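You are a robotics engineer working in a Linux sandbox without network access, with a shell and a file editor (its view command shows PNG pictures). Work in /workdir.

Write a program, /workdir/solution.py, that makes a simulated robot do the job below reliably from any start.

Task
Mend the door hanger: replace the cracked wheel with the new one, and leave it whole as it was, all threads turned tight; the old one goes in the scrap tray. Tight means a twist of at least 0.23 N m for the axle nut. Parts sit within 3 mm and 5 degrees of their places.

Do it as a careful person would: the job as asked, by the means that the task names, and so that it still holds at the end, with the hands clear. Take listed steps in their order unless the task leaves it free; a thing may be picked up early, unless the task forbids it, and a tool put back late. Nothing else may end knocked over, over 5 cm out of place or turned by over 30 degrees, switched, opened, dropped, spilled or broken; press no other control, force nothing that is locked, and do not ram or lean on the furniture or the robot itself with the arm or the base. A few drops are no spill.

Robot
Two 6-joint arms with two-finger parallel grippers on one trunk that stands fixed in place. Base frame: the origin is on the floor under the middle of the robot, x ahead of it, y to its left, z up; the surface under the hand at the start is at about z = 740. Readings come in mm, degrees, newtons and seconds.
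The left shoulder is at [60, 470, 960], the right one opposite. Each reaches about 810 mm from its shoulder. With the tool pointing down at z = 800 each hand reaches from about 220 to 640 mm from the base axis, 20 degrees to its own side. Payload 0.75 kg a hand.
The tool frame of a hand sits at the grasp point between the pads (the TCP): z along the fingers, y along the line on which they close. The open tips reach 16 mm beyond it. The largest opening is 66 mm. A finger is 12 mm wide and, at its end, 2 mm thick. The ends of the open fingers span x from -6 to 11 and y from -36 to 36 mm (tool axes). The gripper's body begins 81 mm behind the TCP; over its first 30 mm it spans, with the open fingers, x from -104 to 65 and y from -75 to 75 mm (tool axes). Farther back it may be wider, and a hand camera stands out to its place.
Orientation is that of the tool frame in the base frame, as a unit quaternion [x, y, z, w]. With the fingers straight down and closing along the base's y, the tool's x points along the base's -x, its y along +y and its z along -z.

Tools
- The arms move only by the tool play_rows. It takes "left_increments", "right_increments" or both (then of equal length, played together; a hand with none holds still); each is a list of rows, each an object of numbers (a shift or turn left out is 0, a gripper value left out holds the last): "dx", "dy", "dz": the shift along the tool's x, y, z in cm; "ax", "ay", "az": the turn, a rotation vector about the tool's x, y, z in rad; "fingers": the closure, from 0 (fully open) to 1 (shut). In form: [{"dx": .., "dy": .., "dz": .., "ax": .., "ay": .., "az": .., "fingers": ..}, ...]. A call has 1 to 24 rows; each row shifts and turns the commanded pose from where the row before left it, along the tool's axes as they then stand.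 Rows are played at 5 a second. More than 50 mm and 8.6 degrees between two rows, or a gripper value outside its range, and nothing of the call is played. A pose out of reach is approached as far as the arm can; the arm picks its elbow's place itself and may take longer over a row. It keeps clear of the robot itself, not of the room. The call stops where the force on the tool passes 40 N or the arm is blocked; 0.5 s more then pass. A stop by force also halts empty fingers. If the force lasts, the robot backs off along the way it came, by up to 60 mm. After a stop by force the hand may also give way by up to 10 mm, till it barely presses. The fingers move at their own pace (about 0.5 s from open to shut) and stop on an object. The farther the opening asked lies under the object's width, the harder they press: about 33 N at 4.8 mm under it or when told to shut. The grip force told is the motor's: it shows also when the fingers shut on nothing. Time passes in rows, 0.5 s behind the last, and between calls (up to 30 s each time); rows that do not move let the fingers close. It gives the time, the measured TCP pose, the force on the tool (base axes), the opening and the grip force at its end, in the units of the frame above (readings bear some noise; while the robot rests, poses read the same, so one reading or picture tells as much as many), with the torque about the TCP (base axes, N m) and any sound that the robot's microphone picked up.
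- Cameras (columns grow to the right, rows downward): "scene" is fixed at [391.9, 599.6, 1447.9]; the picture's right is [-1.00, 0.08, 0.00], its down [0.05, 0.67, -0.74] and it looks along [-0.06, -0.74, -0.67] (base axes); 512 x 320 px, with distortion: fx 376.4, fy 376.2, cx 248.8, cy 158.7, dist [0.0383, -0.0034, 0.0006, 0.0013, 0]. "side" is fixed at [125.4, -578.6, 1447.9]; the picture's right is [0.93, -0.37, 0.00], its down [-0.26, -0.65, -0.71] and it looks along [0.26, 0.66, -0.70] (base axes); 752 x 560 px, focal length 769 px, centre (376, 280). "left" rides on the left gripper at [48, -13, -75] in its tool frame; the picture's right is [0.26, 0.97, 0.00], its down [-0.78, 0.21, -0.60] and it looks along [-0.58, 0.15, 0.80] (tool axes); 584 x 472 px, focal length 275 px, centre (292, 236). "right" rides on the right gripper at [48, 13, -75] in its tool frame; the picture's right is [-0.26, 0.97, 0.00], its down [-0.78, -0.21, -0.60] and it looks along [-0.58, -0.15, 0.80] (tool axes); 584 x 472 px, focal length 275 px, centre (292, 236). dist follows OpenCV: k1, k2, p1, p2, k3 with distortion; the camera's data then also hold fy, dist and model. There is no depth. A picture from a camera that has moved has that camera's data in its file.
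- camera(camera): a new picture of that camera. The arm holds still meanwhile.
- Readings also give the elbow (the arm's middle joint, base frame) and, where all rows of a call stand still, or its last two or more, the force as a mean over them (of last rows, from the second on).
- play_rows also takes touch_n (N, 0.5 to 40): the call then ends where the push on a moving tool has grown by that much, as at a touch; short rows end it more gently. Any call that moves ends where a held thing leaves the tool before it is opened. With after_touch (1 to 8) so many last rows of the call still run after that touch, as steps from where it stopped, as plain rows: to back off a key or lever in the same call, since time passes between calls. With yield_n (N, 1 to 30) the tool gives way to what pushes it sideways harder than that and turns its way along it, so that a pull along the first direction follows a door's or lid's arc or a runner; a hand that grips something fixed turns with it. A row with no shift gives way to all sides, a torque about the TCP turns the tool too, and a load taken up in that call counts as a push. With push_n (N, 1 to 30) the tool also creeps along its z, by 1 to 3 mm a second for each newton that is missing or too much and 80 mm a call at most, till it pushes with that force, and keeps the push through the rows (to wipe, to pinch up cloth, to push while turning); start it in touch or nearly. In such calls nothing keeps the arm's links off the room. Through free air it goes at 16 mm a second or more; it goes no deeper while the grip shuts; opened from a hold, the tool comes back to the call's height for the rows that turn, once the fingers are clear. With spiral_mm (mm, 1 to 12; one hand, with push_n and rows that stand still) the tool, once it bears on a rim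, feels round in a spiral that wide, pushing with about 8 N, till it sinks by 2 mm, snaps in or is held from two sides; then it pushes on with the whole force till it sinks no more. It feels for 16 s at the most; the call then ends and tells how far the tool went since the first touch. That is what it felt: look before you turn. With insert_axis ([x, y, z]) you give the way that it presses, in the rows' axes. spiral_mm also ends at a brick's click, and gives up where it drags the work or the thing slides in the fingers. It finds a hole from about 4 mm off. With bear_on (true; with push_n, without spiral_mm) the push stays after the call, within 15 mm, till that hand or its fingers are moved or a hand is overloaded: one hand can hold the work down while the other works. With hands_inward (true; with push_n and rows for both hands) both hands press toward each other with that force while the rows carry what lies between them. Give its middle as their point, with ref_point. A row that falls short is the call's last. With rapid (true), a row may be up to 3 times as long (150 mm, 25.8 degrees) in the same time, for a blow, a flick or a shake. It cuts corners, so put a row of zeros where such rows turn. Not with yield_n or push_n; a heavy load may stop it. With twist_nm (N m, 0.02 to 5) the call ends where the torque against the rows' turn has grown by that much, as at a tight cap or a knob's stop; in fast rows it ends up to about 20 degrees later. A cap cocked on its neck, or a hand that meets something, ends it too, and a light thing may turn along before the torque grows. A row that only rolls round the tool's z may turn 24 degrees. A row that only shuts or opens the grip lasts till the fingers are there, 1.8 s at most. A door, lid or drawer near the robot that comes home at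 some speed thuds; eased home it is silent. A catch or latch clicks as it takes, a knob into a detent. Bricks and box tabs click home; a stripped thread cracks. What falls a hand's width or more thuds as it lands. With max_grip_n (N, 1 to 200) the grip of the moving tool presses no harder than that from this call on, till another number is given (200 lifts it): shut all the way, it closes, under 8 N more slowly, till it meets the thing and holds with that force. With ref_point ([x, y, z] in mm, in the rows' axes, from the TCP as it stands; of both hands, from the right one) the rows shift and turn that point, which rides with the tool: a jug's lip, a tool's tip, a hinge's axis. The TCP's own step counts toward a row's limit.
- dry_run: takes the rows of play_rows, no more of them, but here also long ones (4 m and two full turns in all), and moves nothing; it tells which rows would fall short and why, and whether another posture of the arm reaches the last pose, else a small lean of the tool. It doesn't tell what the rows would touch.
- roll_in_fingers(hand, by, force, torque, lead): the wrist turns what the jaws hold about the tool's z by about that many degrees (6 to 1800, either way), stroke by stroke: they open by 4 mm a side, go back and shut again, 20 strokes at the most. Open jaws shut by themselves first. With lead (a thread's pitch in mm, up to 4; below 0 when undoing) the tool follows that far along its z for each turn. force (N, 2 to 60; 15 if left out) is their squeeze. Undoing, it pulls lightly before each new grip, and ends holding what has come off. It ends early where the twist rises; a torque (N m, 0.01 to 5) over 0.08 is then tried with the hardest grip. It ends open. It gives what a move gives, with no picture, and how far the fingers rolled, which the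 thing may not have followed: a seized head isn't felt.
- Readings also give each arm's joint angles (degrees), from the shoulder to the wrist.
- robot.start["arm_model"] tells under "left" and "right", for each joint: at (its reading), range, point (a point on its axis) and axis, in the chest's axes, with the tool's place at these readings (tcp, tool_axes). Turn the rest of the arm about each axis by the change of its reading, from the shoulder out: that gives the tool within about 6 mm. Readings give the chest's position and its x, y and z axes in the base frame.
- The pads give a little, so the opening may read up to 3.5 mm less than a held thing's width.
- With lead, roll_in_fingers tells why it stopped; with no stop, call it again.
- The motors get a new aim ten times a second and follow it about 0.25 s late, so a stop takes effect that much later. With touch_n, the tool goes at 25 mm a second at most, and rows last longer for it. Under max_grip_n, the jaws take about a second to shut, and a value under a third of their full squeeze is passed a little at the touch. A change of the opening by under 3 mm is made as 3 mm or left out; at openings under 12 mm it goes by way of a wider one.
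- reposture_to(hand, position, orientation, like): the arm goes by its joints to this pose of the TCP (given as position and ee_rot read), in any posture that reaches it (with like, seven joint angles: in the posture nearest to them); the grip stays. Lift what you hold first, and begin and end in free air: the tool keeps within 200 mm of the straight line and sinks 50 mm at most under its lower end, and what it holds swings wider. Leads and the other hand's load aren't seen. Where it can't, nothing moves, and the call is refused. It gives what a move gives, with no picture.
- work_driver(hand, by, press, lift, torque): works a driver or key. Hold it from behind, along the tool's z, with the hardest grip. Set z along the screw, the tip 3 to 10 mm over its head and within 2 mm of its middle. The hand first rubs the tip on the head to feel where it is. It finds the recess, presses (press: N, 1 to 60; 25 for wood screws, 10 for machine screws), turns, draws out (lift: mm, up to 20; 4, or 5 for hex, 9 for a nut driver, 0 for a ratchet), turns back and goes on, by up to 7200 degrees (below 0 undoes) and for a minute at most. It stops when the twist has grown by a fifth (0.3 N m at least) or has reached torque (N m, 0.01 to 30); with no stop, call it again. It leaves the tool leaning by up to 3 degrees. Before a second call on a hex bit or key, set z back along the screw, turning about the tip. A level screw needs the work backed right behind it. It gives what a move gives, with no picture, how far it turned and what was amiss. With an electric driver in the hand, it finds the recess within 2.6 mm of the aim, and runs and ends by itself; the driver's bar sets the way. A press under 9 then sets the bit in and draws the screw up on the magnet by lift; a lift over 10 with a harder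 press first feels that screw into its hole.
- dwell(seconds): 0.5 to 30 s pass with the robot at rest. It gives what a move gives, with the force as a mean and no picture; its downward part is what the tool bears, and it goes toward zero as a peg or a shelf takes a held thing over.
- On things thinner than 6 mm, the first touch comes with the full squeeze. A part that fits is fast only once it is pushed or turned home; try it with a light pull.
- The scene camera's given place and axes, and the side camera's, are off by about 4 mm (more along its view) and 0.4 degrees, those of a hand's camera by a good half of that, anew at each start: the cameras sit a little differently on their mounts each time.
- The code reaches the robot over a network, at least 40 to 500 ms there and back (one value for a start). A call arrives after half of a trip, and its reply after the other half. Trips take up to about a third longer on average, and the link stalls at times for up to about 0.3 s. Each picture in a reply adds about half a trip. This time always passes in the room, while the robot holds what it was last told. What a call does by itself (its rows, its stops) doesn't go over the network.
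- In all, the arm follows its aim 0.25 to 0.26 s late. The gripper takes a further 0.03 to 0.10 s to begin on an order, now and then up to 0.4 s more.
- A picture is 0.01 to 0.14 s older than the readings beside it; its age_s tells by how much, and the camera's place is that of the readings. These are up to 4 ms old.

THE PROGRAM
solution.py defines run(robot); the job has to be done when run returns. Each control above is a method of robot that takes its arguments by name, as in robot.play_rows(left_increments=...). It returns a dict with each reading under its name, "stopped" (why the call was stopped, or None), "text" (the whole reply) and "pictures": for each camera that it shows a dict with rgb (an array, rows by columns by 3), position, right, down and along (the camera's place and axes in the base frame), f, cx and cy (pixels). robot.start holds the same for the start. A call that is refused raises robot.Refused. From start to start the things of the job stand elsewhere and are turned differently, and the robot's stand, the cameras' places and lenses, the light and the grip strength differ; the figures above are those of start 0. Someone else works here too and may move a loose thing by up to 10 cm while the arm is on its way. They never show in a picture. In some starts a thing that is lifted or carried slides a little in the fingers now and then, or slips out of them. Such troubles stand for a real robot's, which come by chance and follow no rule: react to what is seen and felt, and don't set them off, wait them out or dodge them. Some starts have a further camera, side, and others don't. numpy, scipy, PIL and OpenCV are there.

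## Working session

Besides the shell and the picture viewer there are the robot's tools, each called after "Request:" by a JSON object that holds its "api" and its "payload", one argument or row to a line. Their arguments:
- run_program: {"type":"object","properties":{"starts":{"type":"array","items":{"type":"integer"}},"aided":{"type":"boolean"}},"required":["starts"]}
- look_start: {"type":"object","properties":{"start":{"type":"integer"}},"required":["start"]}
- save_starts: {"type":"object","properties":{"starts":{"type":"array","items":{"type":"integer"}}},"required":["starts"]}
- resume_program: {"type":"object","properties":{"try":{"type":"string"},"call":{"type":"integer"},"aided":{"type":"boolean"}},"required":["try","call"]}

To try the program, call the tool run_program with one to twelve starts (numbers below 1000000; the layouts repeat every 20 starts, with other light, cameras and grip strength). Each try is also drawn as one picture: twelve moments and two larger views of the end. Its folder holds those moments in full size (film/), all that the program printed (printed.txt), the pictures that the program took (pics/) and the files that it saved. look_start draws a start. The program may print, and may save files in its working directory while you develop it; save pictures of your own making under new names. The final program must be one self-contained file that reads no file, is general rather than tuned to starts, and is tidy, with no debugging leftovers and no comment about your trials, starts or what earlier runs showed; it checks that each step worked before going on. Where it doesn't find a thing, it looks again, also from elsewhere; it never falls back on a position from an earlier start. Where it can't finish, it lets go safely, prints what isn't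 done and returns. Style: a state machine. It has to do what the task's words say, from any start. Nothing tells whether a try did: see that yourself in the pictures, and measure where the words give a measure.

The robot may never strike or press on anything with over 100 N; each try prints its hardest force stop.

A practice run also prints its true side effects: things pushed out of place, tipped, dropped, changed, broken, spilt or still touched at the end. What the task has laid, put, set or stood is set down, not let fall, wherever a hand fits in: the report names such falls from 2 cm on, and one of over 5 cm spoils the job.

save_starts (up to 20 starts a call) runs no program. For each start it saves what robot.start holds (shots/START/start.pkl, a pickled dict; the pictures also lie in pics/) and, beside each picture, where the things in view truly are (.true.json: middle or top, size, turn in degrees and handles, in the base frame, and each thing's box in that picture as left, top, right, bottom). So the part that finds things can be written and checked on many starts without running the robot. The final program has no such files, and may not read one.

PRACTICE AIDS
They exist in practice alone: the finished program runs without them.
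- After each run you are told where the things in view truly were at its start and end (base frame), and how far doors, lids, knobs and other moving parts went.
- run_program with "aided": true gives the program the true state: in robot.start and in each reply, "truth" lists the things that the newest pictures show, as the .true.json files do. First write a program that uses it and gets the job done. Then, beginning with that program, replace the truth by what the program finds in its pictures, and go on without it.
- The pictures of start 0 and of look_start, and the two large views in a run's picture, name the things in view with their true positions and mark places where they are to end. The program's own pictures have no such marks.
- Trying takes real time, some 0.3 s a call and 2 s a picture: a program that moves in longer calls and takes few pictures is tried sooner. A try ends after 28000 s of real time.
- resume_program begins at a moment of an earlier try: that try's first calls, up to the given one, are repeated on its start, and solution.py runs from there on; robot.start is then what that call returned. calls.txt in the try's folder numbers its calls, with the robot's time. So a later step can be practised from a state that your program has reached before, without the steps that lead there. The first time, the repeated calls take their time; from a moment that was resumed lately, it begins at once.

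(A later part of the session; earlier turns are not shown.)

```bash
cd /workdir && cat src/f_job.py | sed -n 1,520p
```

```text
# ---------------------------------------------------------------- the job

TIGHT = 0.23  # N m
STROKE_END = 168.0
FIRST_TURN = -100.0
HOVER = 45.0
NUT_OPENING = 34.0
SLIP = 11.0  # degrees by which a nut lags the fingers for each millimetre that it forces them apart


class Workshop:
    """What is known of the bench, and how to look at it and get about over it."""

    def __init__(self, robot):
        readings = dict(robot.start)
        self.robot, self.arms = robot, [Arm(robot, hand, readings) for hand in MOUNTS]
        self.arm, self.out = self.arms[0], list(self.arms)
        self.chart, self.strap, self.fresh = Chart(), np.eye(4), []
        self.old = Part('the cracked wheel', OLD_WHEEL, shift(*AXLE, 54), 15, 55.0, 0.7)
        self.new = Part('the new wheel', NEW_WHEEL, shift(*AXLE, 54), 15, 55.0, 0.7)
        self.collar = Part('the collar', COLLAR, shift(*AXLE, 69), 15, 24.8, 0.2)
        self.plate = Part('the cheek plate', PLATE, shift(0, -32, 78), 180, 35.5, 1.5)
        self.nuts = [Part(name, NUT, shift(*at, 86), 60, 16.3)
                     for name, at in (('the axle nut', AXLE), ("the post's nut", POST))]
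        self.tray = Part('the scrap tray', TRAY)
        self.parts = [self.old, self.new, self.collar, self.plate, *self.nuts]
        self.held, self.hold = None, np.eye(4)
        for part in self.parts:
            if part is not self.new:
                part.expect(part.seat, (1, 1, 0.5), (1, 1, 20 if part in self.nuts else 2))
                part.tight = part in self.nuts

    # ---- what is believed

    def scene(self, *left_out):
        return [(BLOCK, np.eye(4)), (STRAP, self.strap)] + [
            (part.shape, part.T) for part in self.parts + [self.tray] if not part.lost and part not in left_out]

    def terrain(self, part=None):
        left_out = [(part.shape, part.T)] if part and part is not self.held else []
        return Terrain(self.chart, self.scene(part, self.held), left_out, self.arm.world)

    def off_seat(self, part):
        """How far a part is beside its place and above it."""
        off = (inv(self.strap @ part.seat) @ part.T)[:3, 3]
        return np.hypot(*off[:2]), off[2]

    def seated(self, part):
        beside, above = self.off_seat(part)
        return not part.lost and beside < 3 and above < (4.5 if part.tight else 3) and tilt_of(part.T) < 5

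    def on_stud(self, part):
        """Whether the free length of a stud runs through one of a part's bores."""
        return any(np.hypot(*bore[:2] - stud) < 5 and bore[2] > foot
                   for bore in apply(inv(self.strap) @ part.T, part.bores) for stud, foot in ((AXLE, 43), (POST, 35)))

    def threaded(self, part):
        beside, above = self.off_seat(part)
        return part in self.nuts and beside < 2.5 and above < 11 and tilt_of(part.T) < 10

    def on_bench(self, part):
        return part.T[2, 3] < part.half + 3 and tilt_of(part.T) < 10

    def scrapped(self):
        P = apply(inv(self.tray.T) @ self.old.T, OLD_WHEEL.hull)
        return not (self.old.lost or self.tray.lost) and (np.abs(P) < TRAY.high + [3, 3, 5]).all()

    # ---- looking

    def look(self):
        """Takes a picture and learns from it where the arm, the strap and the bare bench are."""
        arm = self.arm
        if self.held:
            self.held.T = arm.at @ self.hold
        shot, scene, begin = arm.shoot(), self.scene(), None
        if not arm.sightings:
            found = spot_hanger(shot, HANGER.middle, 220)
            if found.share < 0.8:
                return shot
            arm.move_world(found.T)
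            shot.camera, begin = arm.at @ arm.mount, arm.at @ arm.mount @ shot.view @ found.T
        slope = arm.expect(arm.joints)[1]
        cov = slope @ arm.cov @ slope.T + spread(1, 0.4)
        if 0 < len(arm.sightings) < 4:
            begin = Finder([shot], HANGER, []).track(np.eye(4), cov).T
        found = fit([shot], BLOCK, scene[1:], np.eye(4), cov, begin=begin)
        if 0 < found.share < 0.7:
            found = Finder([shot], BLOCK, scene[1:]).track(np.eye(4), 4 * cov)
        if found.share > 0.7:
            arm.learn(shot.view @ found.T, found.info)
            shot.camera = arm.at @ arm.mount
            self.refit_strap(shot)
        self.chart.enter(shot, self.scene(), 14 if self.held else 2)
        self.fresh.append((arm, arm.joints, shot))
        return shot

    def fresh_shots(self, count):
        """The latest pictures taken since anything was handled, placed by what the arms have learnt by now."""
        for arm, joints, shot in self.fresh:
            shot.camera = arm.place(joints) @ arm.mount
        return [shot for _, _, shot in self.fresh[-count:]]

    def refit_strap(self, shot):
        """The strap lies loosely on its pins, and what is on its studs shifts with it."""
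        scene = self.scene()
        found = fit([shot], STRAP, scene[:1] + scene[2:], self.strap, spread((0.7, 0.5, 0.01), (0.01, 0.01, 0.3)))
        if found.share > 0.6 and np.linalg.norm(shot.camera[:3, 3]) < 300:
            for part in self.parts:
                if part is not self.held and self.off_seat(part)[0] < 3:
                    part.T = found.T @ inv(self.strap) @ part.T
            self.strap = found.T

    def refit(self, part, shot):
        """Finds a part about where it is believed and tells how well it matches, or else counts it as lost."""
        if part is self.tray:
            return self.refit_tray(shot)
        finder = Finder([shot], part.shape, self.scene(part))
        for cov in (part.cov, 2 * part.cov + spread(3, 6)):
            found = finder.track(part.T, cov)
            part.lost = found.merit < 0.05 or found.share + min(found.merit, 0.3) < (0.7 if part.half_hidden else 0.88)
            if not part.lost:
                part.T, part.cov = found.T, np.linalg.inv(np.linalg.inv(cov) + found.info)
                part.cov += spread((1, 1, 0.3), (0.5, 0.5, 2))
                return found.share + found.merit
        return 0.0

    def refit_tray(self, shot):
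        """The same for the tray, which stands level and is so nearly square that either side may be the long one."""
        tray, finder = self.tray, Finder([shot], TRAY, self.scene(self.tray))
        fits = [finder.track(levelled(tray.T) @ pose(rz(deg)), spread((6, 6, 1.5), (0.7, 0.7, 8))) for deg in (0, 90)]
        found = max(fits, key=lambda found: found.share + found.merit)
        tray.lost = found.merit < 0.05 or found.share + min(found.merit, 0.3) < 0.6
        tray.T = tray.T if tray.lost else levelled(found.T)
        return 0.0 if tray.lost else found.share + found.merit

    def view(self, target, distance, yaw=None, arms=None):
        """Takes a picture of a place, with the best placed hand pointing at it."""
        terrain, choices = self.terrain(), []
        for arm in arms or self.arms:
            poses = arm.pointing_at(target, distance)
            costs = terrain.costs(arm, poses, OPENING) + 2 * (arm is not self.arm)
            costs += 0 if yaw is None else np.abs(wrap(STANCES[:, 1] - yaw)) / 30
            choices.append((*cheapest(arm, poses, costs), arm))
        _, goal, arm = min(choices, key=lambda choice: choice[0])
        if goal is None:
            return None
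        self.travel(arm, goal)
        return self.look()

    # ---- getting about

    def travel(self, arm, goal):
        """Takes a hand to a pose, or to above it, high enough to clear everything; the other hand makes way."""
        for other in self.arms:
            if other is not arm:
                self.retire(other)
        self.out = [arm]
        self.fly(arm, goal)

    def retire(self, arm):
        if arm in self.out:
            self.fly(arm, inv(arm.world) @ pose(DOWN, arm.chain.shoulder * [1, 0.8, 0] + [240, 0, BENCH + 310]))
            self.out.remove(arm)

    def fly(self, arm, goal):
        self.arm, begin = arm, arm.joints
        ends = (arm.posture(arm.within_reach(turned(goal, rz(deg)))) for deg in (0, 15, -15, 30, -30))
        end = next((q for q in ends if q is not None), None)
        if end is None:
            raise Setback('the arm has no posture for a place')
        path = np.linspace(begin, end, int(np.abs(np.degrees(end - begin) / [3, 3, 4, 7, 7, 7]).max()) + 2)
        poses = np.array([arm.place(q) for q in path])
        heights = poses[:, 2, 3].copy()
        if self.chart.bare.any():
            # A held part may slide down in the fingers on the way.
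            more = apply(shift(z=self.held.half) @ self.hold, self.held.shape.feet) if self.held else hand_points(OPENING)
            P = apply_all(poses, np.vstack([hand_points(arm.width), more]))
            heights += np.maximum((np.maximum(under(self.terrain().wide, P), 10) + 15 - P[..., 2]).max(1), 0)
        heights = np.minimum(np.maximum.accumulate(heights), np.maximum.accumulate(heights[::-1])[::-1])
        arm.rise(heights[0] - poses[0, 2, 3])
        arm.drive([arm.solve(arm.within_reach(shift(z=z - T[2, 3]) @ T), q) for q, T, z in zip(path, poses, heights)][1:],
                  width=None if self.held else OPENING)


def spot_hanger(shot, near, radius):
    return Finder([shot], HANGER, []).spot(lambda P: 0 * P[..., :2], near, radius, level=True)


class Job(Workshop):
    """The state machine: each state does one step and names the next."""

    def __init__(self, robot):
        super().__init__(robot)
        self.part, self.target, self.goal, self.helper = None, None, None, None
        self.surveyed, self.rounds, self.setbacks = False, 0, 0

    # ---- planning

    def places(self, part, target, terrain, arm):
        """The poses that a part may end in at a target, with their costs."""
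        if target == 'seat':
            places, costs = [self.strap @ part.seat @ shift(z=(STUD_TOP - 82) * (part in self.nuts))], [0.0]
        elif target == 'tray':
            places, costs = [shift(*self.tray.T[:2, 3], TRAY_FLOOR + part.half)], [0.0]
        else:
            places, costs = self.free_places(part, terrain, arm)
        poses = (np.reshape(places, (-1, 1, 4, 4)) @ part.turns).reshape(-1, 4, 4)
        costs = np.repeat(costs, len(part.turns))
        return poses, costs + (part is self.plate) * (poses[:, 1, 1] < -0.5)

    def free_places(self, part, terrain, arm):
        """Bare places near the hanger that the hands can work at, with few things on the way there."""
        size, ways = part.shape.high[0], CELLS - part.seat[:3, 3] * [1, 1, 0]
        cost = np.linalg.norm(ways, axis=2) / 80 + np.maximum(part.shape.radius + 35 - terrain.room, 0) / 12
        cost += 4 * np.max([under(terrain.clutter, CELLS - share * ways) for share in np.linspace(0, 0.8, 7)], 0)
        cost += np.maximum(CELLS @ arm.world[0, :3] - 20, 0) / 20
        for user in {arm, self.helper or arm}:
            cost += np.maximum(np.linalg.norm((CELLS - user.shoulder)[..., :2], axis=2) - 550, 0) / 20
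        cost[terrain.room < size + 10] = np.inf
        places, costs = [], []
        while len(places) < 8 and np.isfinite(cost).any():
            cell = np.unravel_index(cost.argmin(), cost.shape)
            for deg in (0, 45, 90, 135) if part is self.plate else (0,):
                T = pose(rz(deg), CELLS[cell] + part.half * UP)
                room = under(terrain.room, apply(T, part.shape.feet)).min()
                if room > 8:
                    places.append(T)
                    costs.append(cost[cell] + 10 / room + 0.2 * (deg > 0))
            cost[np.linalg.norm(CELLS - CELLS[cell], axis=2) < 20] = np.inf
        return places, np.array(costs) - min(costs, default=0)

    def placing(self, arm, hold, places, terrain):
        """The cost and the hand's pose for the best way to bring a held part to one of its places."""
        part, on_stud, (ends, extra) = self.part, self.target == 'seat', places
        sweep = FIRST_TURN * (on_stud and part in self.nuts)
        rise = max(15, on_stud * (STUD_TOP + 6 + part.half - part.seat[2, 3]))

        def best(hand, more):
            costs = np.mean([terrain.costs(arm, ends @ pose(rz(deg), 3 * UP) @ hand, part.opening, rise)
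                             for deg in {0.0, sweep}], 0)
            turning = 0.3 * (1 - (ends @ hand)[:, :3, 0] @ arm.at[:3, 0]) * (part is self.held)
            return cheapest(arm, ends @ hand, costs + extra + turning + more, sweep)

        flat = best(inv(hold), 0)
        return best(part.tipped(inv(hold)), 6) if flat[1] is None and self.target == 'bench' else flat

    def best_grasp(self):
        """The cost, arm and pose of the best grasp that takes the part from where it lies to its target."""
        part, best = self.part, (np.inf, None, None)
        terrain, frames = self.terrain(part), [upright(part.T)]
        if tilt_of(part.T) > 60:
            frames.append(frames[0] @ pose(DOWN))
        for arm in self.arms:
            places = self.places(part, self.target, terrain, arm)
            for T in frames:
                for extra, hands in part.grips():
                    extra += 0.8 * (arm is not self.arm)
                    costs = terrain.costs(arm, T @ hands, part.opening, self.lift_of(part)) + extra
                    cost, grasp = cheapest(arm, T @ hands, np.where(costs < best[0], costs, np.inf))
                    if grasp is not None:
                        cost += self.placing(arm, inv(grasp) @ T, places, terrain)[0]
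                        best = min(best, (cost, arm, grasp), key=lambda choice: choice[0])
        return best

    def lift_of(self, part):
        """How far a part must rise to be free."""
        return max(15, (STUD_TOP + 6 + part.half - part.T[2, 3]) * self.on_stud(part))

    def plan(self, wanted):
        """Chooses between going straight to the wanted target and a stop on the bench; gives the arm and grasp."""
        part, self.target = self.part, wanted
        end = self.tray.T if wanted == 'tray' else self.strap @ part.seat
        self.helper = min(self.arms, key=lambda arm: np.linalg.norm(end[:3, 3] - arm.shoulder))
        best, detour = self.best_grasp(), 4 + 2 * part.stops
        if best[0] > detour and wanted != 'bench':
            self.target = 'bench'
            other = self.best_grasp()
            best, self.target = (other, 'bench') if other[0] + detour < best[0] else (best, wanted)
        return best[1:]

    def best_drag(self):
        """The cost, pose, arm and way for drawing the part to where there is more room round it."""
        part, terrain, choices = self.part, self.terrain(self.part), []
        feet, shares = apply(part.T, part.shape.feet), np.linspace(0, 1, 6)
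        spots = apply(upright(part.T), part.bores + part.half * UP) if tilt_of(part.T) < 60 else feet[[feet[:, 2].argmax()]]

        def hindrance(way):
            passing, there = feet + shares[:, None, None] * way, feet + way
            return (np.clip(under(terrain.solid, passing) - feet[:, 2] - 2, 0, 10).mean() * 8
                    + np.clip(under(terrain.feared, passing) - feet[:, 2] - 2, 0, 10).mean() * 2
                    + np.clip(under(terrain.wide, there) - feet[:, 2].max(), 0, 10).mean()
                    - min(under(terrain.room, there).min(), 30) / 15
                    + (np.linalg.norm(way) + way @ self.arm.world[0, :3] / 2) / 80)

        ways = sorted((rz(deg) @ [mm, 0, 0] for deg in range(0, 360, 10) for mm in (25, 50, 90)), key=hindrance)
        for way, spot, arm in product(ways[part.setbacks:][:8], spots, self.arms):
            poses = arm.pointing_at(spot, TIP) @ shift(-PAD)
            costs = np.max([terrain.costs(arm, shift(*share * way) @ poses, 0, 15) for share in shares], 0)
            costs += hindrance(way) - (spot - part.T[:3, 3]) @ unit(way) / 30
            choices.append((*cheapest(arm, poses, costs), arm, way))
        return min(choices, key=lambda choice: choice[0])

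    # ---- states

    def survey(self):
        """Finds the hanger and looks at it from all sides, which shows each arm where it truly is."""
        for arm in self.arms:
            if abs(arm.reading('position')[1]) > abs(arm.chain.shoulder[1]) - 50:
                self.retire(arm)
            arm.adjust_camera(self.robot.camera(camera=arm.hand)['pictures'][arm.hand])
        for found in self.hanger_sightings():
            if found.share > 0.85 and found.merit > 0.2:
                break
        else:
            raise Setback('the hanger is not to be seen')
        for arm in self.arms:
            arm.move_world(found.T)
        for arm in sorted(self.arms, key=lambda arm: -np.linalg.norm(arm.shoulder)):
            target = min((np.array([0.0, y, 60]) for y in range(-30, 171, 20)),
                         key=lambda P: max(np.hypot(*(P - arm.shoulder)[:2]), 640))
            for yaw in (180, -90, 90, 0, 135, 45, -45):
                if len(arm.sightings) < 4:
                    self.view(target, (220, 150, 110, 90)[len(arm.sightings)], yaw, [arm])
            if len(arm.sightings) < 4:
                raise Setback(f'the {arm.hand} camera does not make out the hanger')
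        self.surveyed = True
        return 'choose'

    def hanger_sightings(self):
        """Looks for the hanger from where the hands are, and then from along the bench."""
        for arm in self.arms:
            arm.forget()
            yield spot_hanger(arm.shoot(), arm.at[:3, 3], 600)
        for y, arm in product((180, 40, 330), self.arms):
            self.travel(arm, pose(DOWN, (310, np.copysign(y, arm.shoulder[1]), 330)))
            yield spot_hanger(arm.shoot(), arm.at[:3, 3], 600)

    def choose(self):
        """Picks the next part to deal with, from how things lie now."""
        self.rounds += 1
        if self.rounds > 70:
            return 'give_up'
        self.part = next((part for part in self.parts + [self.tray] if part.lost), None)
        if self.part:
            return 'search'
        order = [self.new, self.collar, self.plate, *self.nuts]
        done = list(takewhile(lambda part: self.seated(part) and (part.tight or part not in self.nuts), order))
        due = order[len(done):len(done) + 1]
        if self.plate in done:
            done += [nut for nut in self.nuts if self.threaded(nut)]
        astray = [part for part in self.parts if part not in done and not self.on_bench(part)
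                  and not (part is self.old and self.scrapped())]
        waiting = sorted(astray, key=lambda part: -part.T[2, 3]) + [self.old] * (not self.scrapped()) + due
        if not waiting:
            return 'inspect'
        self.part = waiting[0]
        ready = self.part in due and all(part is self.part for part in astray)
        self.target = 'tray' if self.part is self.old else 'seat' if ready else 'bench'
        if self.threaded(self.part):
            return 'screw' if ready and not self.part.tight else 'unscrew'
        return 'pick'

    def search(self):
        """Looks for a lost part, first near where it was and then farther out, and checks a find from close by."""
        part, is_tray, doubtful = self.part, self.part is self.tray, []
        near, radius = part.T[:3, 3] * [1, 1, 0], 450 if part in (self.tray, self.new, self.old) else 260
        rings = [(0, 0)] * 4 + [(reach, deg) for reach in (140, 280) for deg in range(0, 360, 45)]
        for count, (reach, deg) in enumerate(rings):
            if count or len(self.fresh) < 2:
                place = near + rz(deg + 7 * part.setbacks) @ [reach, 0, 0] + 40 * UP
                self.view(place, 130 + reach / 4, 180 + 135 * count + 20 * part.setbacks)
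            if len(self.fresh) < 2:
                continue
            scene = self.scene() + [(part.shape, T) for match, T in doubtful if match]
            finder = Finder(self.fresh_shots(3 if count else 14), part.shape, scene)
            found = finder.spot(self.terrain().floor, near, radius + 20 * part.setbacks, level=is_tray)
            if found.merit > 0.22 and (is_tray or found.share + found.merit > 0.95):
                part.expect(found.T, 2, 4)
                closer = self.view(found.T[:3, 3], 60 + part.shape.radius)
                match = self.refit(part, closer) if closer else 0.0
                # Small parts are easily mistaken, so a poor match counts only where no better one turns up.
                if match > (1.45 if part.shape.radius < 20 and not self.on_stud(part) else 0):
                    return 'choose'
                doubtful.append((match, part.T))
                part.lost = True
        match, T = max(doubtful, key=lambda find: find[0], default=(0.0, None))
        if match:
            part.expect(T, 2, 4)
            part.half_hidden = True
            return 'choose'
        part.T, self.fresh = shift(*near), []
        raise Setback(f'{part.name} is not to be seen')

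    def pick(self):
        """Looks at the part from just above, grips it and lifts it clear."""
        part, wanted = self.part, self.target
        arm, grasp = self.plan(wanted)
        for _ in range(3):
            if arm is None:
                return 'drag'
            self.travel(arm, shift(z=HOVER) @ grasp)
            if not self.refit(part, self.look()):
                return 'choose'
            arm, grasp = self.plan(wanted)
            if arm is self.arm and arm.near(grasp):
                break
        else:
            raise Setback(f'{part.name} does not stay where it is seen')
        self.fresh = []
        way_in = unit(UP - grasp[2, 1] * grasp[:3, 1])
        arm.go(shift(z=arm.at[2, 3] - grasp[2, 3]) @ grasp, width=part.opening)
        arm.go(shift(*way_in * (2 * part.half + 4)) @ grasp)
        arm.go(grasp, pace=10)
        self.close_on(part, grasp)
        self.take_up(part)
        arm.rise(self.lift_of(part) + 4, pace=8)
        return 'carry'

    def drag(self):
        """Draws a part that can't be gripped into the open, with the shut fingertips pressed into its bore."""
        part, (_, press, arm, way) = self.part, self.best_drag()
        if press is None:
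            raise Setback(f'there is no way to get at {part.name}')
        self.travel(arm, shift(z=HOVER) @ press)
        before = part.T[:3, 3]
        if not self.refit(part, self.look()):
            return 'choose'
        press = shift(*part.T[:3, 3] - before) @ press
        part.lost, part.setbacks, self.fresh = True, part.setbacks + 1, []
        arm.go(shift(z=arm.at[2, 3] - press[2, 3]) @ press, width=0)
        arm.go(shift(z=8) @ press)
        arm.settle(shift(z=8) @ press, across=1, height=3, turn=5)
        self.lower(press)
        # The tips bear on the rim of a narrow bore; into a wide one they only dip, or they would wedge.
        arm.go(shift(*way - 2.5 * UP) @ press, pace=6, push=5 * (part.bore_radii[0] < 7))
        part.T = shift(*way) @ part.T
        return 'choose'

    def close_on(self, part, grasp, leeway=1.0):
        miss = self.arm.settle(grasp, across=0.8, height=leeway, turn=2)
        if np.hypot(*miss[:2]) > 3 or abs(miss[2]) > leeway + 2:
            raise Setback(f'the fingers do not get down to {part.name}')
        if abs(self.arm.grip(0) - part.width - 0.5) > 3.5:
            raise Setback(f'the fingers did not close on {part.name}')

    def take_up(self, part):
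        self.held, self.arm.load, part.half_hidden = part, part.weight, False
        self.hold = inv(self.arm.at) @ part.T
        self.hold = self.hold if self.hold[2, 2] < 0 else self.hold @ pose(DOWN)
        self.hold[1, 3] = 0

    def carry(self):
        """Brings the held part over its target, and there sees how it sits in the fingers."""
        part, arm, seen = self.held, self.arm, False
        for _ in range(5):
            terrain = self.terrain()
            self.goal = self.placing(arm, self.hold, self.places(part, self.target, terrain, arm), terrain)[1]
            if self.goal is None:
                self.target = 'bench'
            elif seen and arm.near(self.goal):
                return 'fit' if self.target == 'seat' else 'set_down'
            else:
                self.travel(arm, shift(z=20) @ self.goal)
                shot, seen = self.look(), True
                if not self.refit_held(shot) or self.target == 'tray' and not self.refit(self.tray, shot):
                    self.target = 'bench'
        raise Setback(f'there is no place for {part.name}')

    def refit_held(self, shot):
        part, arm = self.held, self.arm
        if arm.width < part.width - 4:
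            raise Setback(f'{part.name} is not in the fingers')
        into = adjoint(pose(self.hold[:3, :3].T))
        for cov in (spread((2, 0.3, 2), (1.5, 5, 2)), spread((7, 0.5, 7), (3, 18, 5))):
            part.cov = into @ cov @ into.T
            found = self.refit(part, shot)
            if found:
                break
        self.hold, part.lost = inv(arm.at) @ part.T, False
        return found

    def set_down(self):
        """Lowers the part until it rests, and lets go."""
        arm = self.arm
        arm.go(shift(z=arm.at[2, 3] - self.goal[2, 3]) @ self.goal, shift(z=8) @ self.goal)
        if self.lower(self.goal) > 8:
            self.chart.block((self.goal @ self.hold)[:3, 3], self.held.shape.radius + 10)
            raise Setback(f'something is in the way under {self.held.name}')
        self.held.stops += 1
        self.let_go((3, 3, 0.5), (1.5, 1.5, 8))
        return 'confirm'

    def lower(self, goal):
        """Goes down to just under a pose, and tells how far above it the hand came to rest."""
        for _ in range(4):
            before = self.arm.at[2, 3]
            self.arm.go(shift(z=-2) @ goal, pace=5)
            height = self.arm.at[2, 3]
            if height < goal[2, 3] + 1 or abs(height - before) < 0.5:
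                break
        return height - goal[2, 3]

    def let_go(self, mm, deg):
        part, arm = self.held, self.arm
        arm.grip(part.opening)
        self.held, arm.load, self.fresh = None, 0.0, []
        part.expect(self.goal @ self.hold, mm, deg)

    def fit(self):
        """Threads the part over the studs and down onto its seat."""
        part, arm, goal = self.held, self.arm, self.goal
        underside = (goal @ self.hold)[2, 3] - part.half
        mouth = shift(z=(SHOULDER if underside < SHOULDER - 2 else STUD_TOP) - underside) @ goal
        over = shift(z=STUD_TOP + 5 - underside) @ goal
        arm.go(shift(z=arm.at[2, 3] - goal[2, 3]) @ goal, over)
        if underside < SHOULDER - 2:
            arm.settle(over, across=1.0, height=3)
            arm.go(shift(z=4) @ mouth, pace=6)
```

```bash
cd /workdir && cat src/f_job.py | sed -n 520,750p
```

```text
            arm.go(shift(z=4) @ mouth, pace=6)
        arm.settle(shift(z=4) @ mouth, height=2)
        if part in self.nuts:
            return 'start_nut'
        self.feel_in(mouth)
        if self.lower(goal) > 2.5:
            raise Setback(f'{part.name} sticks above its seat')
        self.let_go((0.7, 0.7, 1.5), (1.5, 1.5, 2))
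        return 'confirm'

    def feel_in(self, mouth):
        """Presses lightly and circles ever wider until the bore has taken the stud."""
        arm, turns = self.arm, np.radians(np.arange(0, 720, 45))
        for radius in (0, 1.0, 1.8, 2.6):
            if radius:
                x, y, *_, turn = arm.miss(mouth)
                width = radius * np.linspace(0.5, 1, len(turns))
                arm.sway(np.c_[x + width * np.cos(turns), y + width * np.sin(turns), turn + 0 * turns], push=7)
            if self.lower(shift(z=-5) @ mouth) < 2:
                return
        raise Setback(f'{self.held.name} does not go onto the studs')

    def start_nut(self):
        """Sets a nut on its stud and gives it a first turn, and lets go only when it still bears there."""
        arm, goal, stud = self.arm, self.goal, (self.goal @ self.hold)[:3, 3]
        self.lower(goal)
        arm.go(*[turned(shift(z=-4) @ goal, rz(deg), stud) for deg in np.linspace(0, FIRST_TURN, 16)])
        self.goal = turned(goal, rz(FIRST_TURN), stud)
        for leeway in (1.5, 2.0, 2.5, 3.0):
            miss = arm.miss(self.goal)
            if np.hypot(*miss[:2]) > leeway:
                arm.sway([miss[[0, 1, 5]]], push=4)
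            elif miss[2] < -leeway / 1.5:
                self.lower(self.goal)
            else:
                self.let_go((0.7, 0.7, 1.5), (2, 2, 8))
                return 'confirm'
        raise Setback(f'{self.held.name} does not sit on its stud')

    def confirm(self):
        """Draws the hand back and sees whether the part lies as it was left."""
        self.travel(self.arm, shift(z=HOVER) @ self.arm.at)
        self.refit(self.part, self.look())
        return 'choose'

    def nut_grasp(self, nut, arm, tips):
        """The hand's pose with its tips at a height, on a nut's stud and the flats nearest to its present turn."""
        middle = np.r_[(self.strap @ nut.seat)[:2, 3], nut.T[2, 3]]
        yaw = yaw_of(arm.at) + wrap(yaw_of(nut.T) - yaw_of(arm.at), 60)
        grasp = arm.within_reach(pose(rz(yaw) @ DOWN, np.r_[middle[:2], tips + TIP]), 8, middle)
        return shift(z=0.15 * tilt_of(grasp)) @ grasp

    def reach_nut(self, nut):
        """Looks at a nut from just above and, if it sits on its stud, brings the open fingers down to it."""
        arm = max(self.arms, key=lambda arm: min(arm.slack(nut.T @ pose(DOWN)), 20) + 5 * (arm is self.arm))
        self.travel(arm, shift(z=HOVER) @ self.nut_grasp(nut, arm, PLATE_TOP))
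        if not (self.refit(nut, self.look()) and self.threaded(nut)):
            return False
        self.fresh = []
        over = shift(z=22) @ self.nut_grasp(nut, arm, PLATE_TOP)
        arm.go(over, width=NUT_OPENING)
        arm.settle(over, across=1.5, height=4, turn=5)
        arm.go(shift(z=-14) @ over, pace=8)
        return True

    def regrip(self, nut, deg, by_tips=False):
        """Takes a new grip on a nut with room for a turn; the tips rise clear of the plate while the wrist goes back."""
        arm, sense = self.arm, np.sign(deg)
        arm.grip(NUT_OPENING)
        if sense * arm.twist + abs(deg) > STROKE_END:
            arm.settle(self.nut_grasp(nut, arm, PLATE_TOP + 9), across=2.5, height=3, tilt=3, turn=30)
            arm.roll(-sense * 60 * ((STROKE_END - 8 + sense * arm.twist) // 60))
        underside = max(nut.T[2, 3] - nut.half, PLATE_TOP)
        lowest, highest = max(PLATE_TOP + 0.7, underside - (0 if by_tips else 4)), underside + 2.7
        self.close_on(nut, self.nut_grasp(nut, arm, (lowest + highest) / 2), (highest - lowest) / 2)

    def turn_nut(self, nut, deg, **options):
        """Turns a gripped nut by so much, or as far as the wrist allows, and tells whether the twist stopped it."""
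        arm, sense, before = self.arm, np.sign(deg), self.arm.twist
        stopped = arm.roll(sense * min(abs(deg), STROKE_END - sense * before), **options)
        nut.T = shift(z=PITCH * (arm.twist - before) / 360) @ nut.T
        nut.T[:3, :3] = rz(yaw_of(arm.at) - sense * SLIP * max(arm.width - nut.width, 0))
        return stopped

    def unscrew(self):
        """Runs a nut up and off its thread, lifts it, and sees that the cheek plate stays behind."""
        nut = self.part
        if not self.reach_nut(nut):
            return 'choose'
        arm, nut.tight = self.arm, False
        for _ in range(9):
            to_go = 360 * (STUD_TOP + nut.half - nut.T[2, 3]) / PITCH - 170
            if to_go > 30:
                self.regrip(nut, to_go)
                self.turn_nut(nut, to_go)
        self.regrip(nut, 360, by_tips=True)
        self.turn_nut(nut, 360)
        nut.T[2, 3] = STUD_TOP + nut.half
        self.goal, self.helper = arm.at, arm
        self.take_up(nut)
        arm.rise(9, pace=4)
        found = Finder([self.look()], PLATE, self.scene(self.plate)).track(self.plate.T, spread((1, 1, 6), (3, 3, 1)))
        if found.share < 0.65 or found.T[2, 3] < self.plate.T[2, 3] + 4:
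            arm.rise(self.goal[2, 3] + 20 - arm.at[2, 3], pace=6)
            return 'carry'
        self.lower(self.goal)
        self.let_go((0.7, 0.7, 3), (1, 1, 10))
        return 'confirm'

    def screw(self):
        """Runs a nut down until the twist rises, pressing while it takes the thread, and then turns it tight."""
        nut = self.part
        if not self.reach_nut(nut):
            return 'choose'
        arm = self.arm
        for _ in range(int(self.off_seat(nut)[1] / PITCH) + 6):
            above = self.off_seat(nut)[1]
            self.regrip(nut, -360)
            if above > 7:
                arm.go(shift(z=-3) @ arm.at)
            if self.turn_nut(nut, -360, pace=23 if above > 3 else 8, twist_nm=0.7 * TIGHT):
                nut.tight = self.tighten(nut)
                if nut.tight:
                    break
        arm.grip(nut.opening)
        nut.T[2, 3] = max(nut.T[2, 3], nut.seat[2, 3])
        nut.expect(nut.T, (0.7, 0.7, 3), (1, 1, 10))
        return 'confirm'

    def tighten(self, nut):
        """Turns on in small steps, for a good margin over the twist that is asked, and tells whether that is passed."""
        arm, most = self.arm, 0.0
        for _ in range(4):
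            self.regrip(nut, -25)
            for _ in range(5):
                self.turn_nut(nut, -2.5)
                most = max(most, arm.torque)
                if most > 1.75 * TIGHT or arm.width > nut.width + 0.9:
                    break
            if not 0.6 * TIGHT < most < 1.75 * TIGHT:
                break
            if self.off_seat(nut)[1] < 3:
                nut.T[2, 3] = nut.seat[2, 3]
        return bool(most > 1.15 * TIGHT)

    def inspect(self):
        """A last look at the tray and at the top of the hanger."""
        for parts in ([self.tray, self.old], [self.plate, *self.nuts]):
            shot = self.view(parts[0].T[:3, 3], 90)
            for part in parts if shot else []:
                self.refit(part, shot)
        return 'choose' if self.undone() else 'finish'

    def undone(self):
        return ([f'{self.old.name} is not in {self.tray.name}'] * (not self.scrapped())
                + [f'{part.name} is not in its place' for part in self.parts[1:] if not self.seated(part)]
                + [f'{nut.name} is not turned tight' for nut in self.nuts if not nut.tight])

    def after_setback(self, state):
        """The state to go on with when one has failed."""
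        self.setbacks += 1
        if self.part:
            self.part.setbacks += 3 if state == 'search' else 1
        hopeless = self.setbacks > (40 if self.surveyed else 3) or self.part and self.part.setbacks > 12
        ending = {'give_up': 'release', 'release': 'finish', 'finish': 'report'}
        return ending.get(state, 'give_up' if hopeless else 'recover')

    def note_drop(self):
        arm, part = self.arm, self.held
        if part:
            part.T = arm.at @ self.hold
            if arm.width < part.width - 4:
                part.lost, self.held, arm.load, self.fresh = True, None, 0.0, []

    def recover(self):
        """Frees the hand and goes on from how things are now."""
        self.note_drop()
        arm, part = self.arm, self.held
        if part:
            arm.rise(self.lift_of(part) + 4, pace=8)
            if part.setbacks % 3 == 0:
                self.target = 'bench'
            return 'carry'
        if arm.width > 3:
            arm.grip(arm.width + 10)
        if self.part in self.parts and self.part.setbacks % 3 == 0 and not (self.part.lost or self.on_stud(self.part)):
            return 'drag'
        return 'choose' if self.surveyed else 'survey'

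    def give_up(self):
        """Puts what is still held on a free place of the bench."""
        self.note_drop()
        if self.held:
            self.target = 'bench'
            self.carry()
            self.set_down()
        return 'release'

    def release(self):
        """Opens the fingers, but only once what they hold rests on something."""
        self.note_drop()
        if self.held:
            with suppress(Setback):
                self.arm.go(shift(z=self.held.half - self.held.T[2, 3]) @ self.arm.at, pace=4, touch_n=12)
        self.held = None
        self.arm.grip(self.arm.width + 10)
        return 'finish'

    def finish(self):
        for arm in list(self.out):
            self.retire(arm)
        return 'report'

    def report(self):
        undone = self.undone()
        print('Not done: ' + '; '.join(undone) if undone else 'The hanger is mended.')


def run(robot):
    job, state = Job(robot), 'survey'
    while state:
        try:
            state = getattr(job, state)()
        except (Setback, robot.Refused, ValueError, IndexError) as setback:
            print(f'Setback in {state}: {setback}')
            state = job.after_setback(state)
```

```bash
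cd /workdir && cat src/c_vis.py
```

```text
# ---------------------------------------------------------------- seeing

OFF_BENCH = 500.0  # the floor's height where nothing can lie


def sample(image, px):
    """Bilinear lookup at pixel positions of any shape (..., 2)."""
    flat = px.reshape(-1, 2)
    rows = np.zeros((len(flat) // 1024 * 1024 + 1024, 2), np.float32)
    rows[:len(flat)] = flat
    out = cv2.remap(image, rows.reshape(-1, 1024, 2), None, cv2.INTER_LINEAR, borderMode=cv2.BORDER_REPLICATE)
    return out.reshape((-1,) + image.shape[2:])[:len(flat)].reshape(px.shape[:-1] + image.shape[2:])


def blur(image, sigma):
    return cv2.GaussianBlur(image.astype(np.float32), (0, 0), sigma)


def grow(image, radius):
    return cv2.dilate(image.astype(np.float32), cv2.getStructuringElement(cv2.MORPH_ELLIPSE, (2 * radius + 1,) * 2))


class Shot:
    """One picture of a hand camera at a known pose. A scene is a list of (shape, its pose in the world)."""

    def __init__(self, picture, camera, gains=1.0):
        self.camera, self.f = camera, picture['f']
        self.centre = np.float32([picture['cx'], picture['cy']]) - 0.5
        self.smooth = blur(np.asarray(picture['rgb']) * gains, 0.7)
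        self.tones = tone(self.smooth)
        self.clear = np.zeros(self.smooth.shape[:2], np.float32)
        self.clear[3:-3, 3:-3] = 1

    @property
    def view(self):
        return inv(self.camera)

    def project(self, P):
        return self.centre + self.f * P[..., :2] / np.maximum(P[..., 2:], 1.0)

    def rays(self, px):
        """The rays through pixels, in the world's axes, as long as one step of depth."""
        return raised((px - self.centre) / self.f, 1) @ self.camera[:3, :3].T

    def hide(self, P, margin):
        """Leaves the convex hull of these camera points out of all matching."""
        hull = cv2.convexHull(np.clip(self.project(P), -4000, 4000).round().astype(np.int32))
        cv2.fillConvexPoly(self.clear, hull, 0)
        cv2.polylines(self.clear, [hull], True, 0, 2 * margin)

    def cast(self, scene, px):
        """The depth and paint that the scene has at these pixels; the bare bench is endlessly deep."""
        rays = self.rays(px)
        depth, paint = np.full(len(px), np.inf), np.zeros(len(px), int)
        for shape, T in scene:
            t, p = shape.hit(apply(inv(T), self.camera[:3, 3]), rays @ T[:3, :3])
            paint, depth = np.where(t < depth, p, paint), np.minimum(t, depth)
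        return depth, paint

    def render(self, scene):
        rows, columns = self.clear.shape
        px = np.stack(np.meshgrid(np.arange(0.5, columns, 2), np.arange(0.5, rows, 2)), -1)
        return [cv2.resize(np.minimum(x, 1e4).astype(np.float32).reshape(px.shape[:2]), (columns, rows),
                           interpolation=cv2.INTER_NEAREST) for x in self.cast(scene, px.reshape(-1, 2))]

    def outline(self, shape, T, scene):
        """The edges that should show: points, their normals in the picture, the change of tone across them."""
        eye, T_seen = apply(inv(T), self.camera[:3, 3]), self.view @ T
        step = np.clip(shape.step / 3, 2, 4) * max(np.linalg.norm(eye - shape.high * UP), 60) / self.f
        points, ways = np.vstack([s.edges(eye, step) for s in shape.solids]).transpose(1, 0, 2)
        seen = apply(T_seen, points)
        keep = (seen[:, 2] > 20) & (sample(self.clear, self.project(seen)) > 0.99)
        points, ways, seen = points[keep], ways[keep], seen[keep]
        px = self.project(seen)
        normal = unit(self.project(apply(T_seen, points + 0.05 * ways)) - px)[:, ::-1] * [1, -1]
        probes = px + np.array([-2.0, -0.1, 0.1, 2.0])[:, None, None] * normal
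        depth, paint = (x.reshape(4, -1) for x in self.cast([(shape, T)] + scene, probes.reshape(-1, 2)))
        change, wide = TONES[paint[2]] - TONES[paint[1]], TONES[paint[3]] - TONES[paint[0]]
        size, kinds = np.linalg.norm(change, axis=1), paint[1:3] // 2 * 2
        # Steel may look lighter or darker than anything, and so may one face of a part beside another.
        vague = (kinds == PAINT_INDEX['steel']).any(0) | (kinds[0] == kinds[1])
        keep = (depth[1:3].max(0) > seen[:, 2] - 1.0) & (size > np.where(vague, 0, 0.2))
        lone = keep & (np.linalg.norm(wide - change, axis=1) < 0.6 * size)
        keep = lone if lone.sum() > 0.2 * keep.sum() else keep
        change[vague] = 0
        return points[keep], normal[keep], change[keep]

    def edge_offsets(self, px, normal, change, reach):
        """How far along its normal each edge really lies, and whether it was found. No change stands for any."""
        steps = np.arange(-reach - 1.5, reach + 1.6, 0.5)
        tones = sample(self.tones, px[:, None] + steps[None, :, None] * normal[:, None])
        rise, size = tones[:, 6:] - tones[:, :-6], (change ** 2).sum(1, keepdims=True)
        rise = np.where(size > 0, np.einsum('nsc,nc->ns', rise, change / (size + 1e-9)),
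                        np.linalg.norm(rise * [1, 0.6, 0.6], axis=2) / 0.4)
        peak = np.ones_like(rise, bool)
        peak[:, 1:] &= rise[:, 1:] >= rise[:, :-1]
        peak[:, :-1] &= rise[:, :-1] >= rise[:, 1:]
        merit = np.where(peak, np.minimum(rise, 0.8) * np.exp(-0.7 * (steps[3:-3] / reach) ** 2), -1)
        best = merit.argmax(1)
        rough, found = steps[3:-3][best], rise[np.arange(len(px)), best] > 0.18
        steps = np.arange(-2.5, 2.6, 0.25)
        colours = sample(self.smooth, px[:, None] + (rough[:, None] + steps)[..., None] * normal[:, None])
        level = np.einsum('nsc,nc->ns', colours, unit(colours[:, -3] - colours[:, 2]))
        rise = level[:, 6:] - level[:, :-6]
        weight = np.maximum(rise - 0.75 * rise.max(1, keepdims=True), 0) + 1e-9
        return rough + weight @ steps[3:-3] / weight.sum(1), found

    def jacobian(self, T, points, normal):
        """Movement of edge points along their normals for a small motion of the shape at T in the camera."""
        seen = apply(T, points)
        pull = np.c_[normal, -(normal * seen[:, :2]).sum(1) / seen[:, 2]] * (self.f / seen[:, 2:]) @ T[:3, :3]
        return np.c_[pull, np.cross(points, pull)]


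class Fit:
    """A shape's pose, the information that the pictures gave on it, and the share of its edges that matched."""

    def __init__(self, T, info, share):
        self.T, self.info, self.share, self.merit = T, info, share, 0.0


def align(edges_at, guess, cov, reaches=(6, 3, 2), begin=None):
    """Draws edges onto the pictures. The guess and its covariance (in its own frame) weigh in."""
    T, prior = guess if begin is None else begin, np.linalg.inv(cov)
    for reach in reaches:
        matches = []
        for shot, points, normal, change in edges_at(T):
            if len(points) >= 8:
                px = shot.project(apply(shot.view @ T, points))
                matches.append((shot, points, normal, px, *shot.edge_offsets(px, normal, change, reach)))
        if not matches:
            return Fit(guess, np.zeros((6, 6)), 0.0)
        for scale in np.geomspace(0.8 * reach, max(0.5, 0.18 * reach), 5):
            info, pull, good = np.zeros((6, 6)), -prior @ motion(inv(guess) @ T), []
            for shot, points, normal, px, offset, found in matches:
                miss = offset + ((px - shot.project(apply(shot.view @ T, points))) * normal).sum(1)
                weight = found / (1 + (miss / scale) ** 2) ** 2 / (0.25 + 0.01 * len(points))
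                J = shot.jacobian(shot.view @ T, points, normal)
                info, pull = info + J.T @ (J * weight[:, None]), pull + J.T @ (weight * miss)
                good.append(found & (np.abs(miss) < 1.2))
            T = T @ nudge(np.linalg.solve(info + prior, pull))
    return Fit(T, info, np.concatenate(good).mean())


def fit(shots, shape, scene, guess, cov, **options):
    return align(lambda T: [(shot, *shot.outline(shape, T, scene)) for shot in shots], guess, cov, **options)


def poses_of(R, p):
    T = np.tile(np.eye(4), (len(p), 1, 1))
    T[:, :3, :3], T[:, :3, 3] = R, p
    return T


def turn_all(poses, P):
    """Directions turned by each of many poses."""
    return P.astype(np.float32) @ poses[:, :3, :3].astype(np.float32).transpose(0, 2, 1)


def apply_all(poses, P):
    return turn_all(poses, P) + poses[:, None, :3, 3].astype(np.float32)


def climb(merits, poses, steps, keep=10, rounds=14, brood=50):
    """From the best of many poses, random steps that grow finer. The steps are a covariance in a pose's frame."""
    random = np.random.default_rng(0)
    scores = np.concatenate([merits(poses[i:i + 2000], False) for i in range(0, len(poses), 2000)])
    best = []
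    for _ in range(keep):
        best.append(poses[scores.argmax()])
        alike = np.abs(poses[:, :3, 2] @ best[-1][:3, 2]) > 0.9
        near = np.linalg.norm(poses[:, :3, 3] - best[-1][:3, 3], axis=1) < 2.5 * np.sqrt(steps[0, 0])
        scores[near] -= np.where(alike[near], 0.15, 0.04)
        scores[(poses == best[-1]).all((1, 2))] = -np.inf
    best = np.array(best)
    for width in np.geomspace(1, 0.07, rounds):
        draws = width * random.standard_normal((keep * brood, 6)) @ np.linalg.cholesky(steps).T
        draws *= random.random(draws.shape) < 0.6
        draws[::brood] = 0
        poses = np.repeat(best, brood, 0) @ poses_of(rot(draws[:, 3:]), draws[:, :3])
        scores = merits(poses, width < 0.4).reshape(keep, brood)
        best = poses[np.arange(keep) * brood + scores.argmax(1)]
    return best[np.argsort(-scores.max(1))]


class Clues:
    """The colours of a shape and the edges in one picture that the known scene doesn't explain."""

    def __init__(self, shot, shape, scene):
        self.shot, self.shape = shot, shape
        self.depth, paint = shot.render(scene)
        known = np.max([grow(paint // 2 * 2 == p, 2) * likeness(shot.tones, p)
                        for p in np.unique(paint.astype(int) // 2 * 2)], 0)
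        paints, self.layers = np.unique(shape.paints, return_inverse=True)
        likes = [likeness(shot.tones, p) for p in paints]
        gains = [(like * (1 - known) - (1 - like) * (0.4 + 0.6 * known) - 0.05) * shot.clear for like in likes]
        across, down = (cv2.Sobel(shot.tones * np.float32([1, 0.6, 0.6]), -1, *way) / 8 for way in ((1, 0), (0, 1)))
        grain = np.stack([(across ** 2 - down ** 2).sum(2), 2 * (across * down).sum(2)], -1)
        grain /= np.linalg.norm(grain, axis=2, keepdims=True) + 0.035 ** 2
        expected = grow(paint, 2) != -grow(-paint, 2)
        grain = np.dstack([grain * (1 - 0.5 * expected)[..., None], np.ones_like(paint)]) * shot.clear[..., None]
        self.main_gain = np.maximum(gains[np.bincount(self.layers, shape.areas).argmax()], 0)
        self.maps = {sharp: (np.vstack([blur(gain, sigma) for gain in gains]), blur(grain, sigma))
                     for sharp, sigma in ((False, 2.5), (True, 0.8))}

    def merits(self, poses, sharp):
        """How well each pose of the shape explains the picture."""
        shot, shape, (gains, grain) = self.shot, self.shape, self.maps[sharp]
        seen, (rows, columns) = shot.view @ poses, shot.clear.shape
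        eyes = -np.einsum('kij,ki->kj', seen[:, :3, :3], seen[:, :3, 3])

        def facing(points, normals):
            return (eyes @ normals.T - (points * normals).sum(1)) / np.linalg.norm(eyes, axis=1, keepdims=True)

        def pixels(P):
            px = np.clip(shot.project(P), 0, np.float32([columns - 1, rows - 1]))
            return px, P[..., 2] < sample(self.depth, px) + 4

        px, shows = pixels(apply_all(seen, shape.skin))
        px[..., 1] += rows * self.layers
        faces = (sample(gains, px) * shows * np.maximum(facing(shape.skin, shape.normals), 0)) @ shape.areas
        points, ways, first, second = shape.creases[::1 + len(shape.creases) // 120].transpose(1, 0, 2)
        P, W = apply_all(seen, points), turn_all(seen, ways)
        px, shows = pixels(P)
        u, v = (W[..., i] * P[..., 2] - P[..., i] * W[..., 2] for i in (0, 1))
        met = sample(grain, px)
        along = (met[..., 0] * (v * v - u * u) - met[..., 1] * 2 * u * v) / (u * u + v * v + 1e-6) - 0.15 * met[..., 2]
        # An edge counts the less, the more its faces are foreshortened.
        weight = np.clip(1.4 * np.maximum(facing(points, first), 0.5 * facing(points, second)), 0, 1)
        return 0.5 * faces + 2 * (along * shows * weight).mean(1)

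    def lures(self, count, floor, near, radius, random):
        """Rays drawn toward patches of the shape's colour and size."""
        shot, shape = self.shot, self.shape
        eye, (rows, columns) = shot.camera[:3, 3], shot.clear.shape
        rays = shot.rays(np.stack(np.meshgrid(np.arange(columns), np.arange(rows)), -1).reshape(-1, 2))
        depth = np.minimum(self.depth.ravel(), eye[2] / np.maximum(-rays[:, 2], 0.05))
        ground, size = eye + depth[:, None] * rays, min((shape.high - shape.low)[:2]) * shot.f / (1.2 * eye[2])
        lure = (np.maximum(blur(self.main_gain, size / 4) - 0.8 * blur(self.main_gain, size), 0).ravel() * depth) ** 1.5
        lure *= (np.hypot(*(ground - near)[:, :2].T) < radius) & (floor(ground)[..., 0] < OFF_BENCH)
        lure = (lure + 1e-9) * (unit(rays)[:, 2] < -0.4)
        return rays[random.choice(len(lure), count, p=lure / lure.sum())]


def unrest(shape, poses, floor):
    """How far each pose is from resting: sunk into the floor, or with nothing under one of its sides."""
    P = apply_all(poses, shape.feet)
    gaps = P[..., 2:] - floor(P)
    out = P[..., :2] - apply_all(poses, shape.middle[None])[..., :2]
    way = unit(poses[:, None, :2, 2] + 1e-6)
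    along, across = (out * way).sum(2), out[..., 0] * way[..., 1] - out[..., 1] * way[..., 0]
    loose = np.max([np.where(side > -1, gaps[..., 1], np.inf).min(1) for side in (along, -along, across, -across)], 0)
    return np.clip(0.03 * (np.maximum(loose, -gaps[..., 0].min(1)) - 0.08 * shape.radius - 1), 0, 0.6)


class Finder:
    """Finds a shape in pictures of a scene that is otherwise known."""

    def __init__(self, shots, shape, scene):
        self.shots, self.shape, self.scene = shots, shape, scene
        self.clues = [Clues(shot, shape, scene) for shot in shots]

    def merits(self, poses, sharp):
        return sum(clues.merits(poses, sharp) for clues in self.clues) / min(len(self.clues), 2)

    def track(self, guess, cov):
        """A fit from a guess that may be as poor as its covariance tells."""
        draws = np.random.default_rng(0).standard_normal((1000, 6)) @ np.linalg.cholesky(cov).T
        back, prior = inv(guess), np.linalg.inv(cov)

        def merits(poses, sharp):
            off = back @ poses
            off = np.c_[off[:, :3, 3], rotvec(off[:, :3, :3])]
            return self.merits(poses, sharp) - 0.008 * ((off @ prior) * off).sum(1)

        best = climb(merits, guess @ poses_of(rot(draws[:, 3:]), draws[:, :3]), cov / 4, keep=3, rounds=10)[0]
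        fits = [fit(self.shots, self.shape, self.scene, guess, cov, reaches=(5, 3, 2), begin=T) for T in (best, guess)]
        for found in fits:
            found.merit = merits(found.T[None], True)[0]
        return max(fits, key=lambda found: found.share + found.merit)

    def spot(self, floor, near, radius, level):
        """The best fit within a radius of a place, lying level or in any way.

        The floor gives, under any points, the height that is certain and the height that there may be.
        """
        shape, random, share = self.shape, np.random.default_rng(0), 20000 // len(self.shots)
        rays = np.vstack([clues.lures(share, floor, near, radius, random) for clues in self.clues])
        eyes, count = np.repeat([shot.camera[:3, 3] for shot in self.shots], share, 0), len(rays)
        angles = random.uniform(0, [360, 1, 360], (count, 3))
        angles[:, 1] = 0 if level else np.interp(angles[:, 1], (0.3, 0.7, 0.9), (0, 35, 90))
        poses = poses_of(Rotation.from_euler('ZXZ', angles, degrees=True).as_matrix(), np.zeros((count, 3)))
        marks = shape.middle + (random.choice(shape.skin, count) - shape.middle) * random.random((count, 1))
        marks, feet = np.einsum('kij,kj->ki', poses[:, :3, :3], marks), turn_all(poses, shape.feet)
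        # Each guess slides along its ray, from some height, until it stands on the floor.
        rise = random.uniform(0, 110, count)
        for _ in range(3):
            poses[:, :3, 3] = eyes + ((rise + marks[:, 2] - eyes[:, 2]) / rays[:, 2])[:, None] * rays - marks
            rise = np.minimum((floor(feet + poses[:, None, :3, 3])[..., 0] - feet[..., 2]).max(1), 110)

        def merits(poses, sharp):
            return self.merits(poses, sharp) * (1 + poses[:, 2, 3] / 300) - unrest(shape, poses, floor)

        step, tried, fits = 0.08 * shape.radius + 1.5, [], []
        for T in climb(merits, poses, spread(step, (1.5, 1.5, 5) if level else 8), keep=16, rounds=18):
            if len(tried) < 4 and all(np.linalg.norm((T - other)[:3, 2:] * [shape.radius, 1]) > step for other in tried):
                tried.append(T)
                fits.append(self.track(T, spread(step, (2, 2, 4) if level else 6)))
                fits[-1].merit -= unrest(shape, fits[-1].T[None], floor)[0]
        return max(fits, key=lambda found: found.share + found.merit)


# One finger in the tool's frame, y counted from half the opening: three edges that its camera sees, and two hulls.
FINGER_EDGES = (((8.4, 0.0, 16.0), (-1.26, 0.0, 15.9), 6, -1),
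                ((-1.26, 0.0, 15.9), (-21.58, 5.65, -40.0), 24, -1),
                ((8.4, 2.13, 16.1), (16.19, 18.46, -22.0), 20, 1))
FINGER_HULLS = (np.array([(8.4, 0, 16), (-1.3, 0, 16), (8.4, 2.1, 16), (16.2, 18.5, -22), (16.2, 3.8, -22),
                          (-33, 8.5, -70), (-33, 40, -70), (10, 40, -70), (10, 8.5, -70)]),
                np.array([(x, y, z) for x, z in ((12, -16), (21, -29), (22, -45), (18, -65), (0, -65))
                          for y in (4, 36)]))


def hide_fingers(shot, mount, width):
    for side in (1, -1):
        for hull in FINGER_HULLS:
            shot.hide(apply(inv(mount), (hull + [0, width / 2, 0]) * [1, side, 1]), 3)


def fit_mount(picture, width, nominal):
    """The camera's true place on the hand, from how it sees the open fingers."""
    shot, edges = Shot(picture, nominal), []
    change = TONES[PAINT_INDEX['table']] - TONES[PAINT_INDEX['dark'] + 1]
    for side in (1, -1):
        for a, b, count, sense in FINGER_EDGES:
            a, b = ((np.array(end) + [0, width / 2, 0]) * [1, side, 1] for end in (a, b))
            points = a + np.outer(np.linspace(0.6 / count + 0.04, 0.8, count), b - a)
            px = shot.project(apply(shot.view, points))
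            normal = unit(px[-1] - px[0])[::-1] * [1, -1] * sense * side
            edges.append((points, np.tile(normal, (count, 1)), np.tile(change, (count, 1))))
    edges = [np.vstack(x) for x in zip(*edges)]
    cov = adjoint(nominal) @ spread((3.5, 3.5, 6.5), 0.5) @ adjoint(nominal).T
    found = align(lambda T: [(shot, *edges)], np.eye(4), cov, (26, 16, 8, 4, 2))
    return inv(found.T) @ nominal, found.share
```

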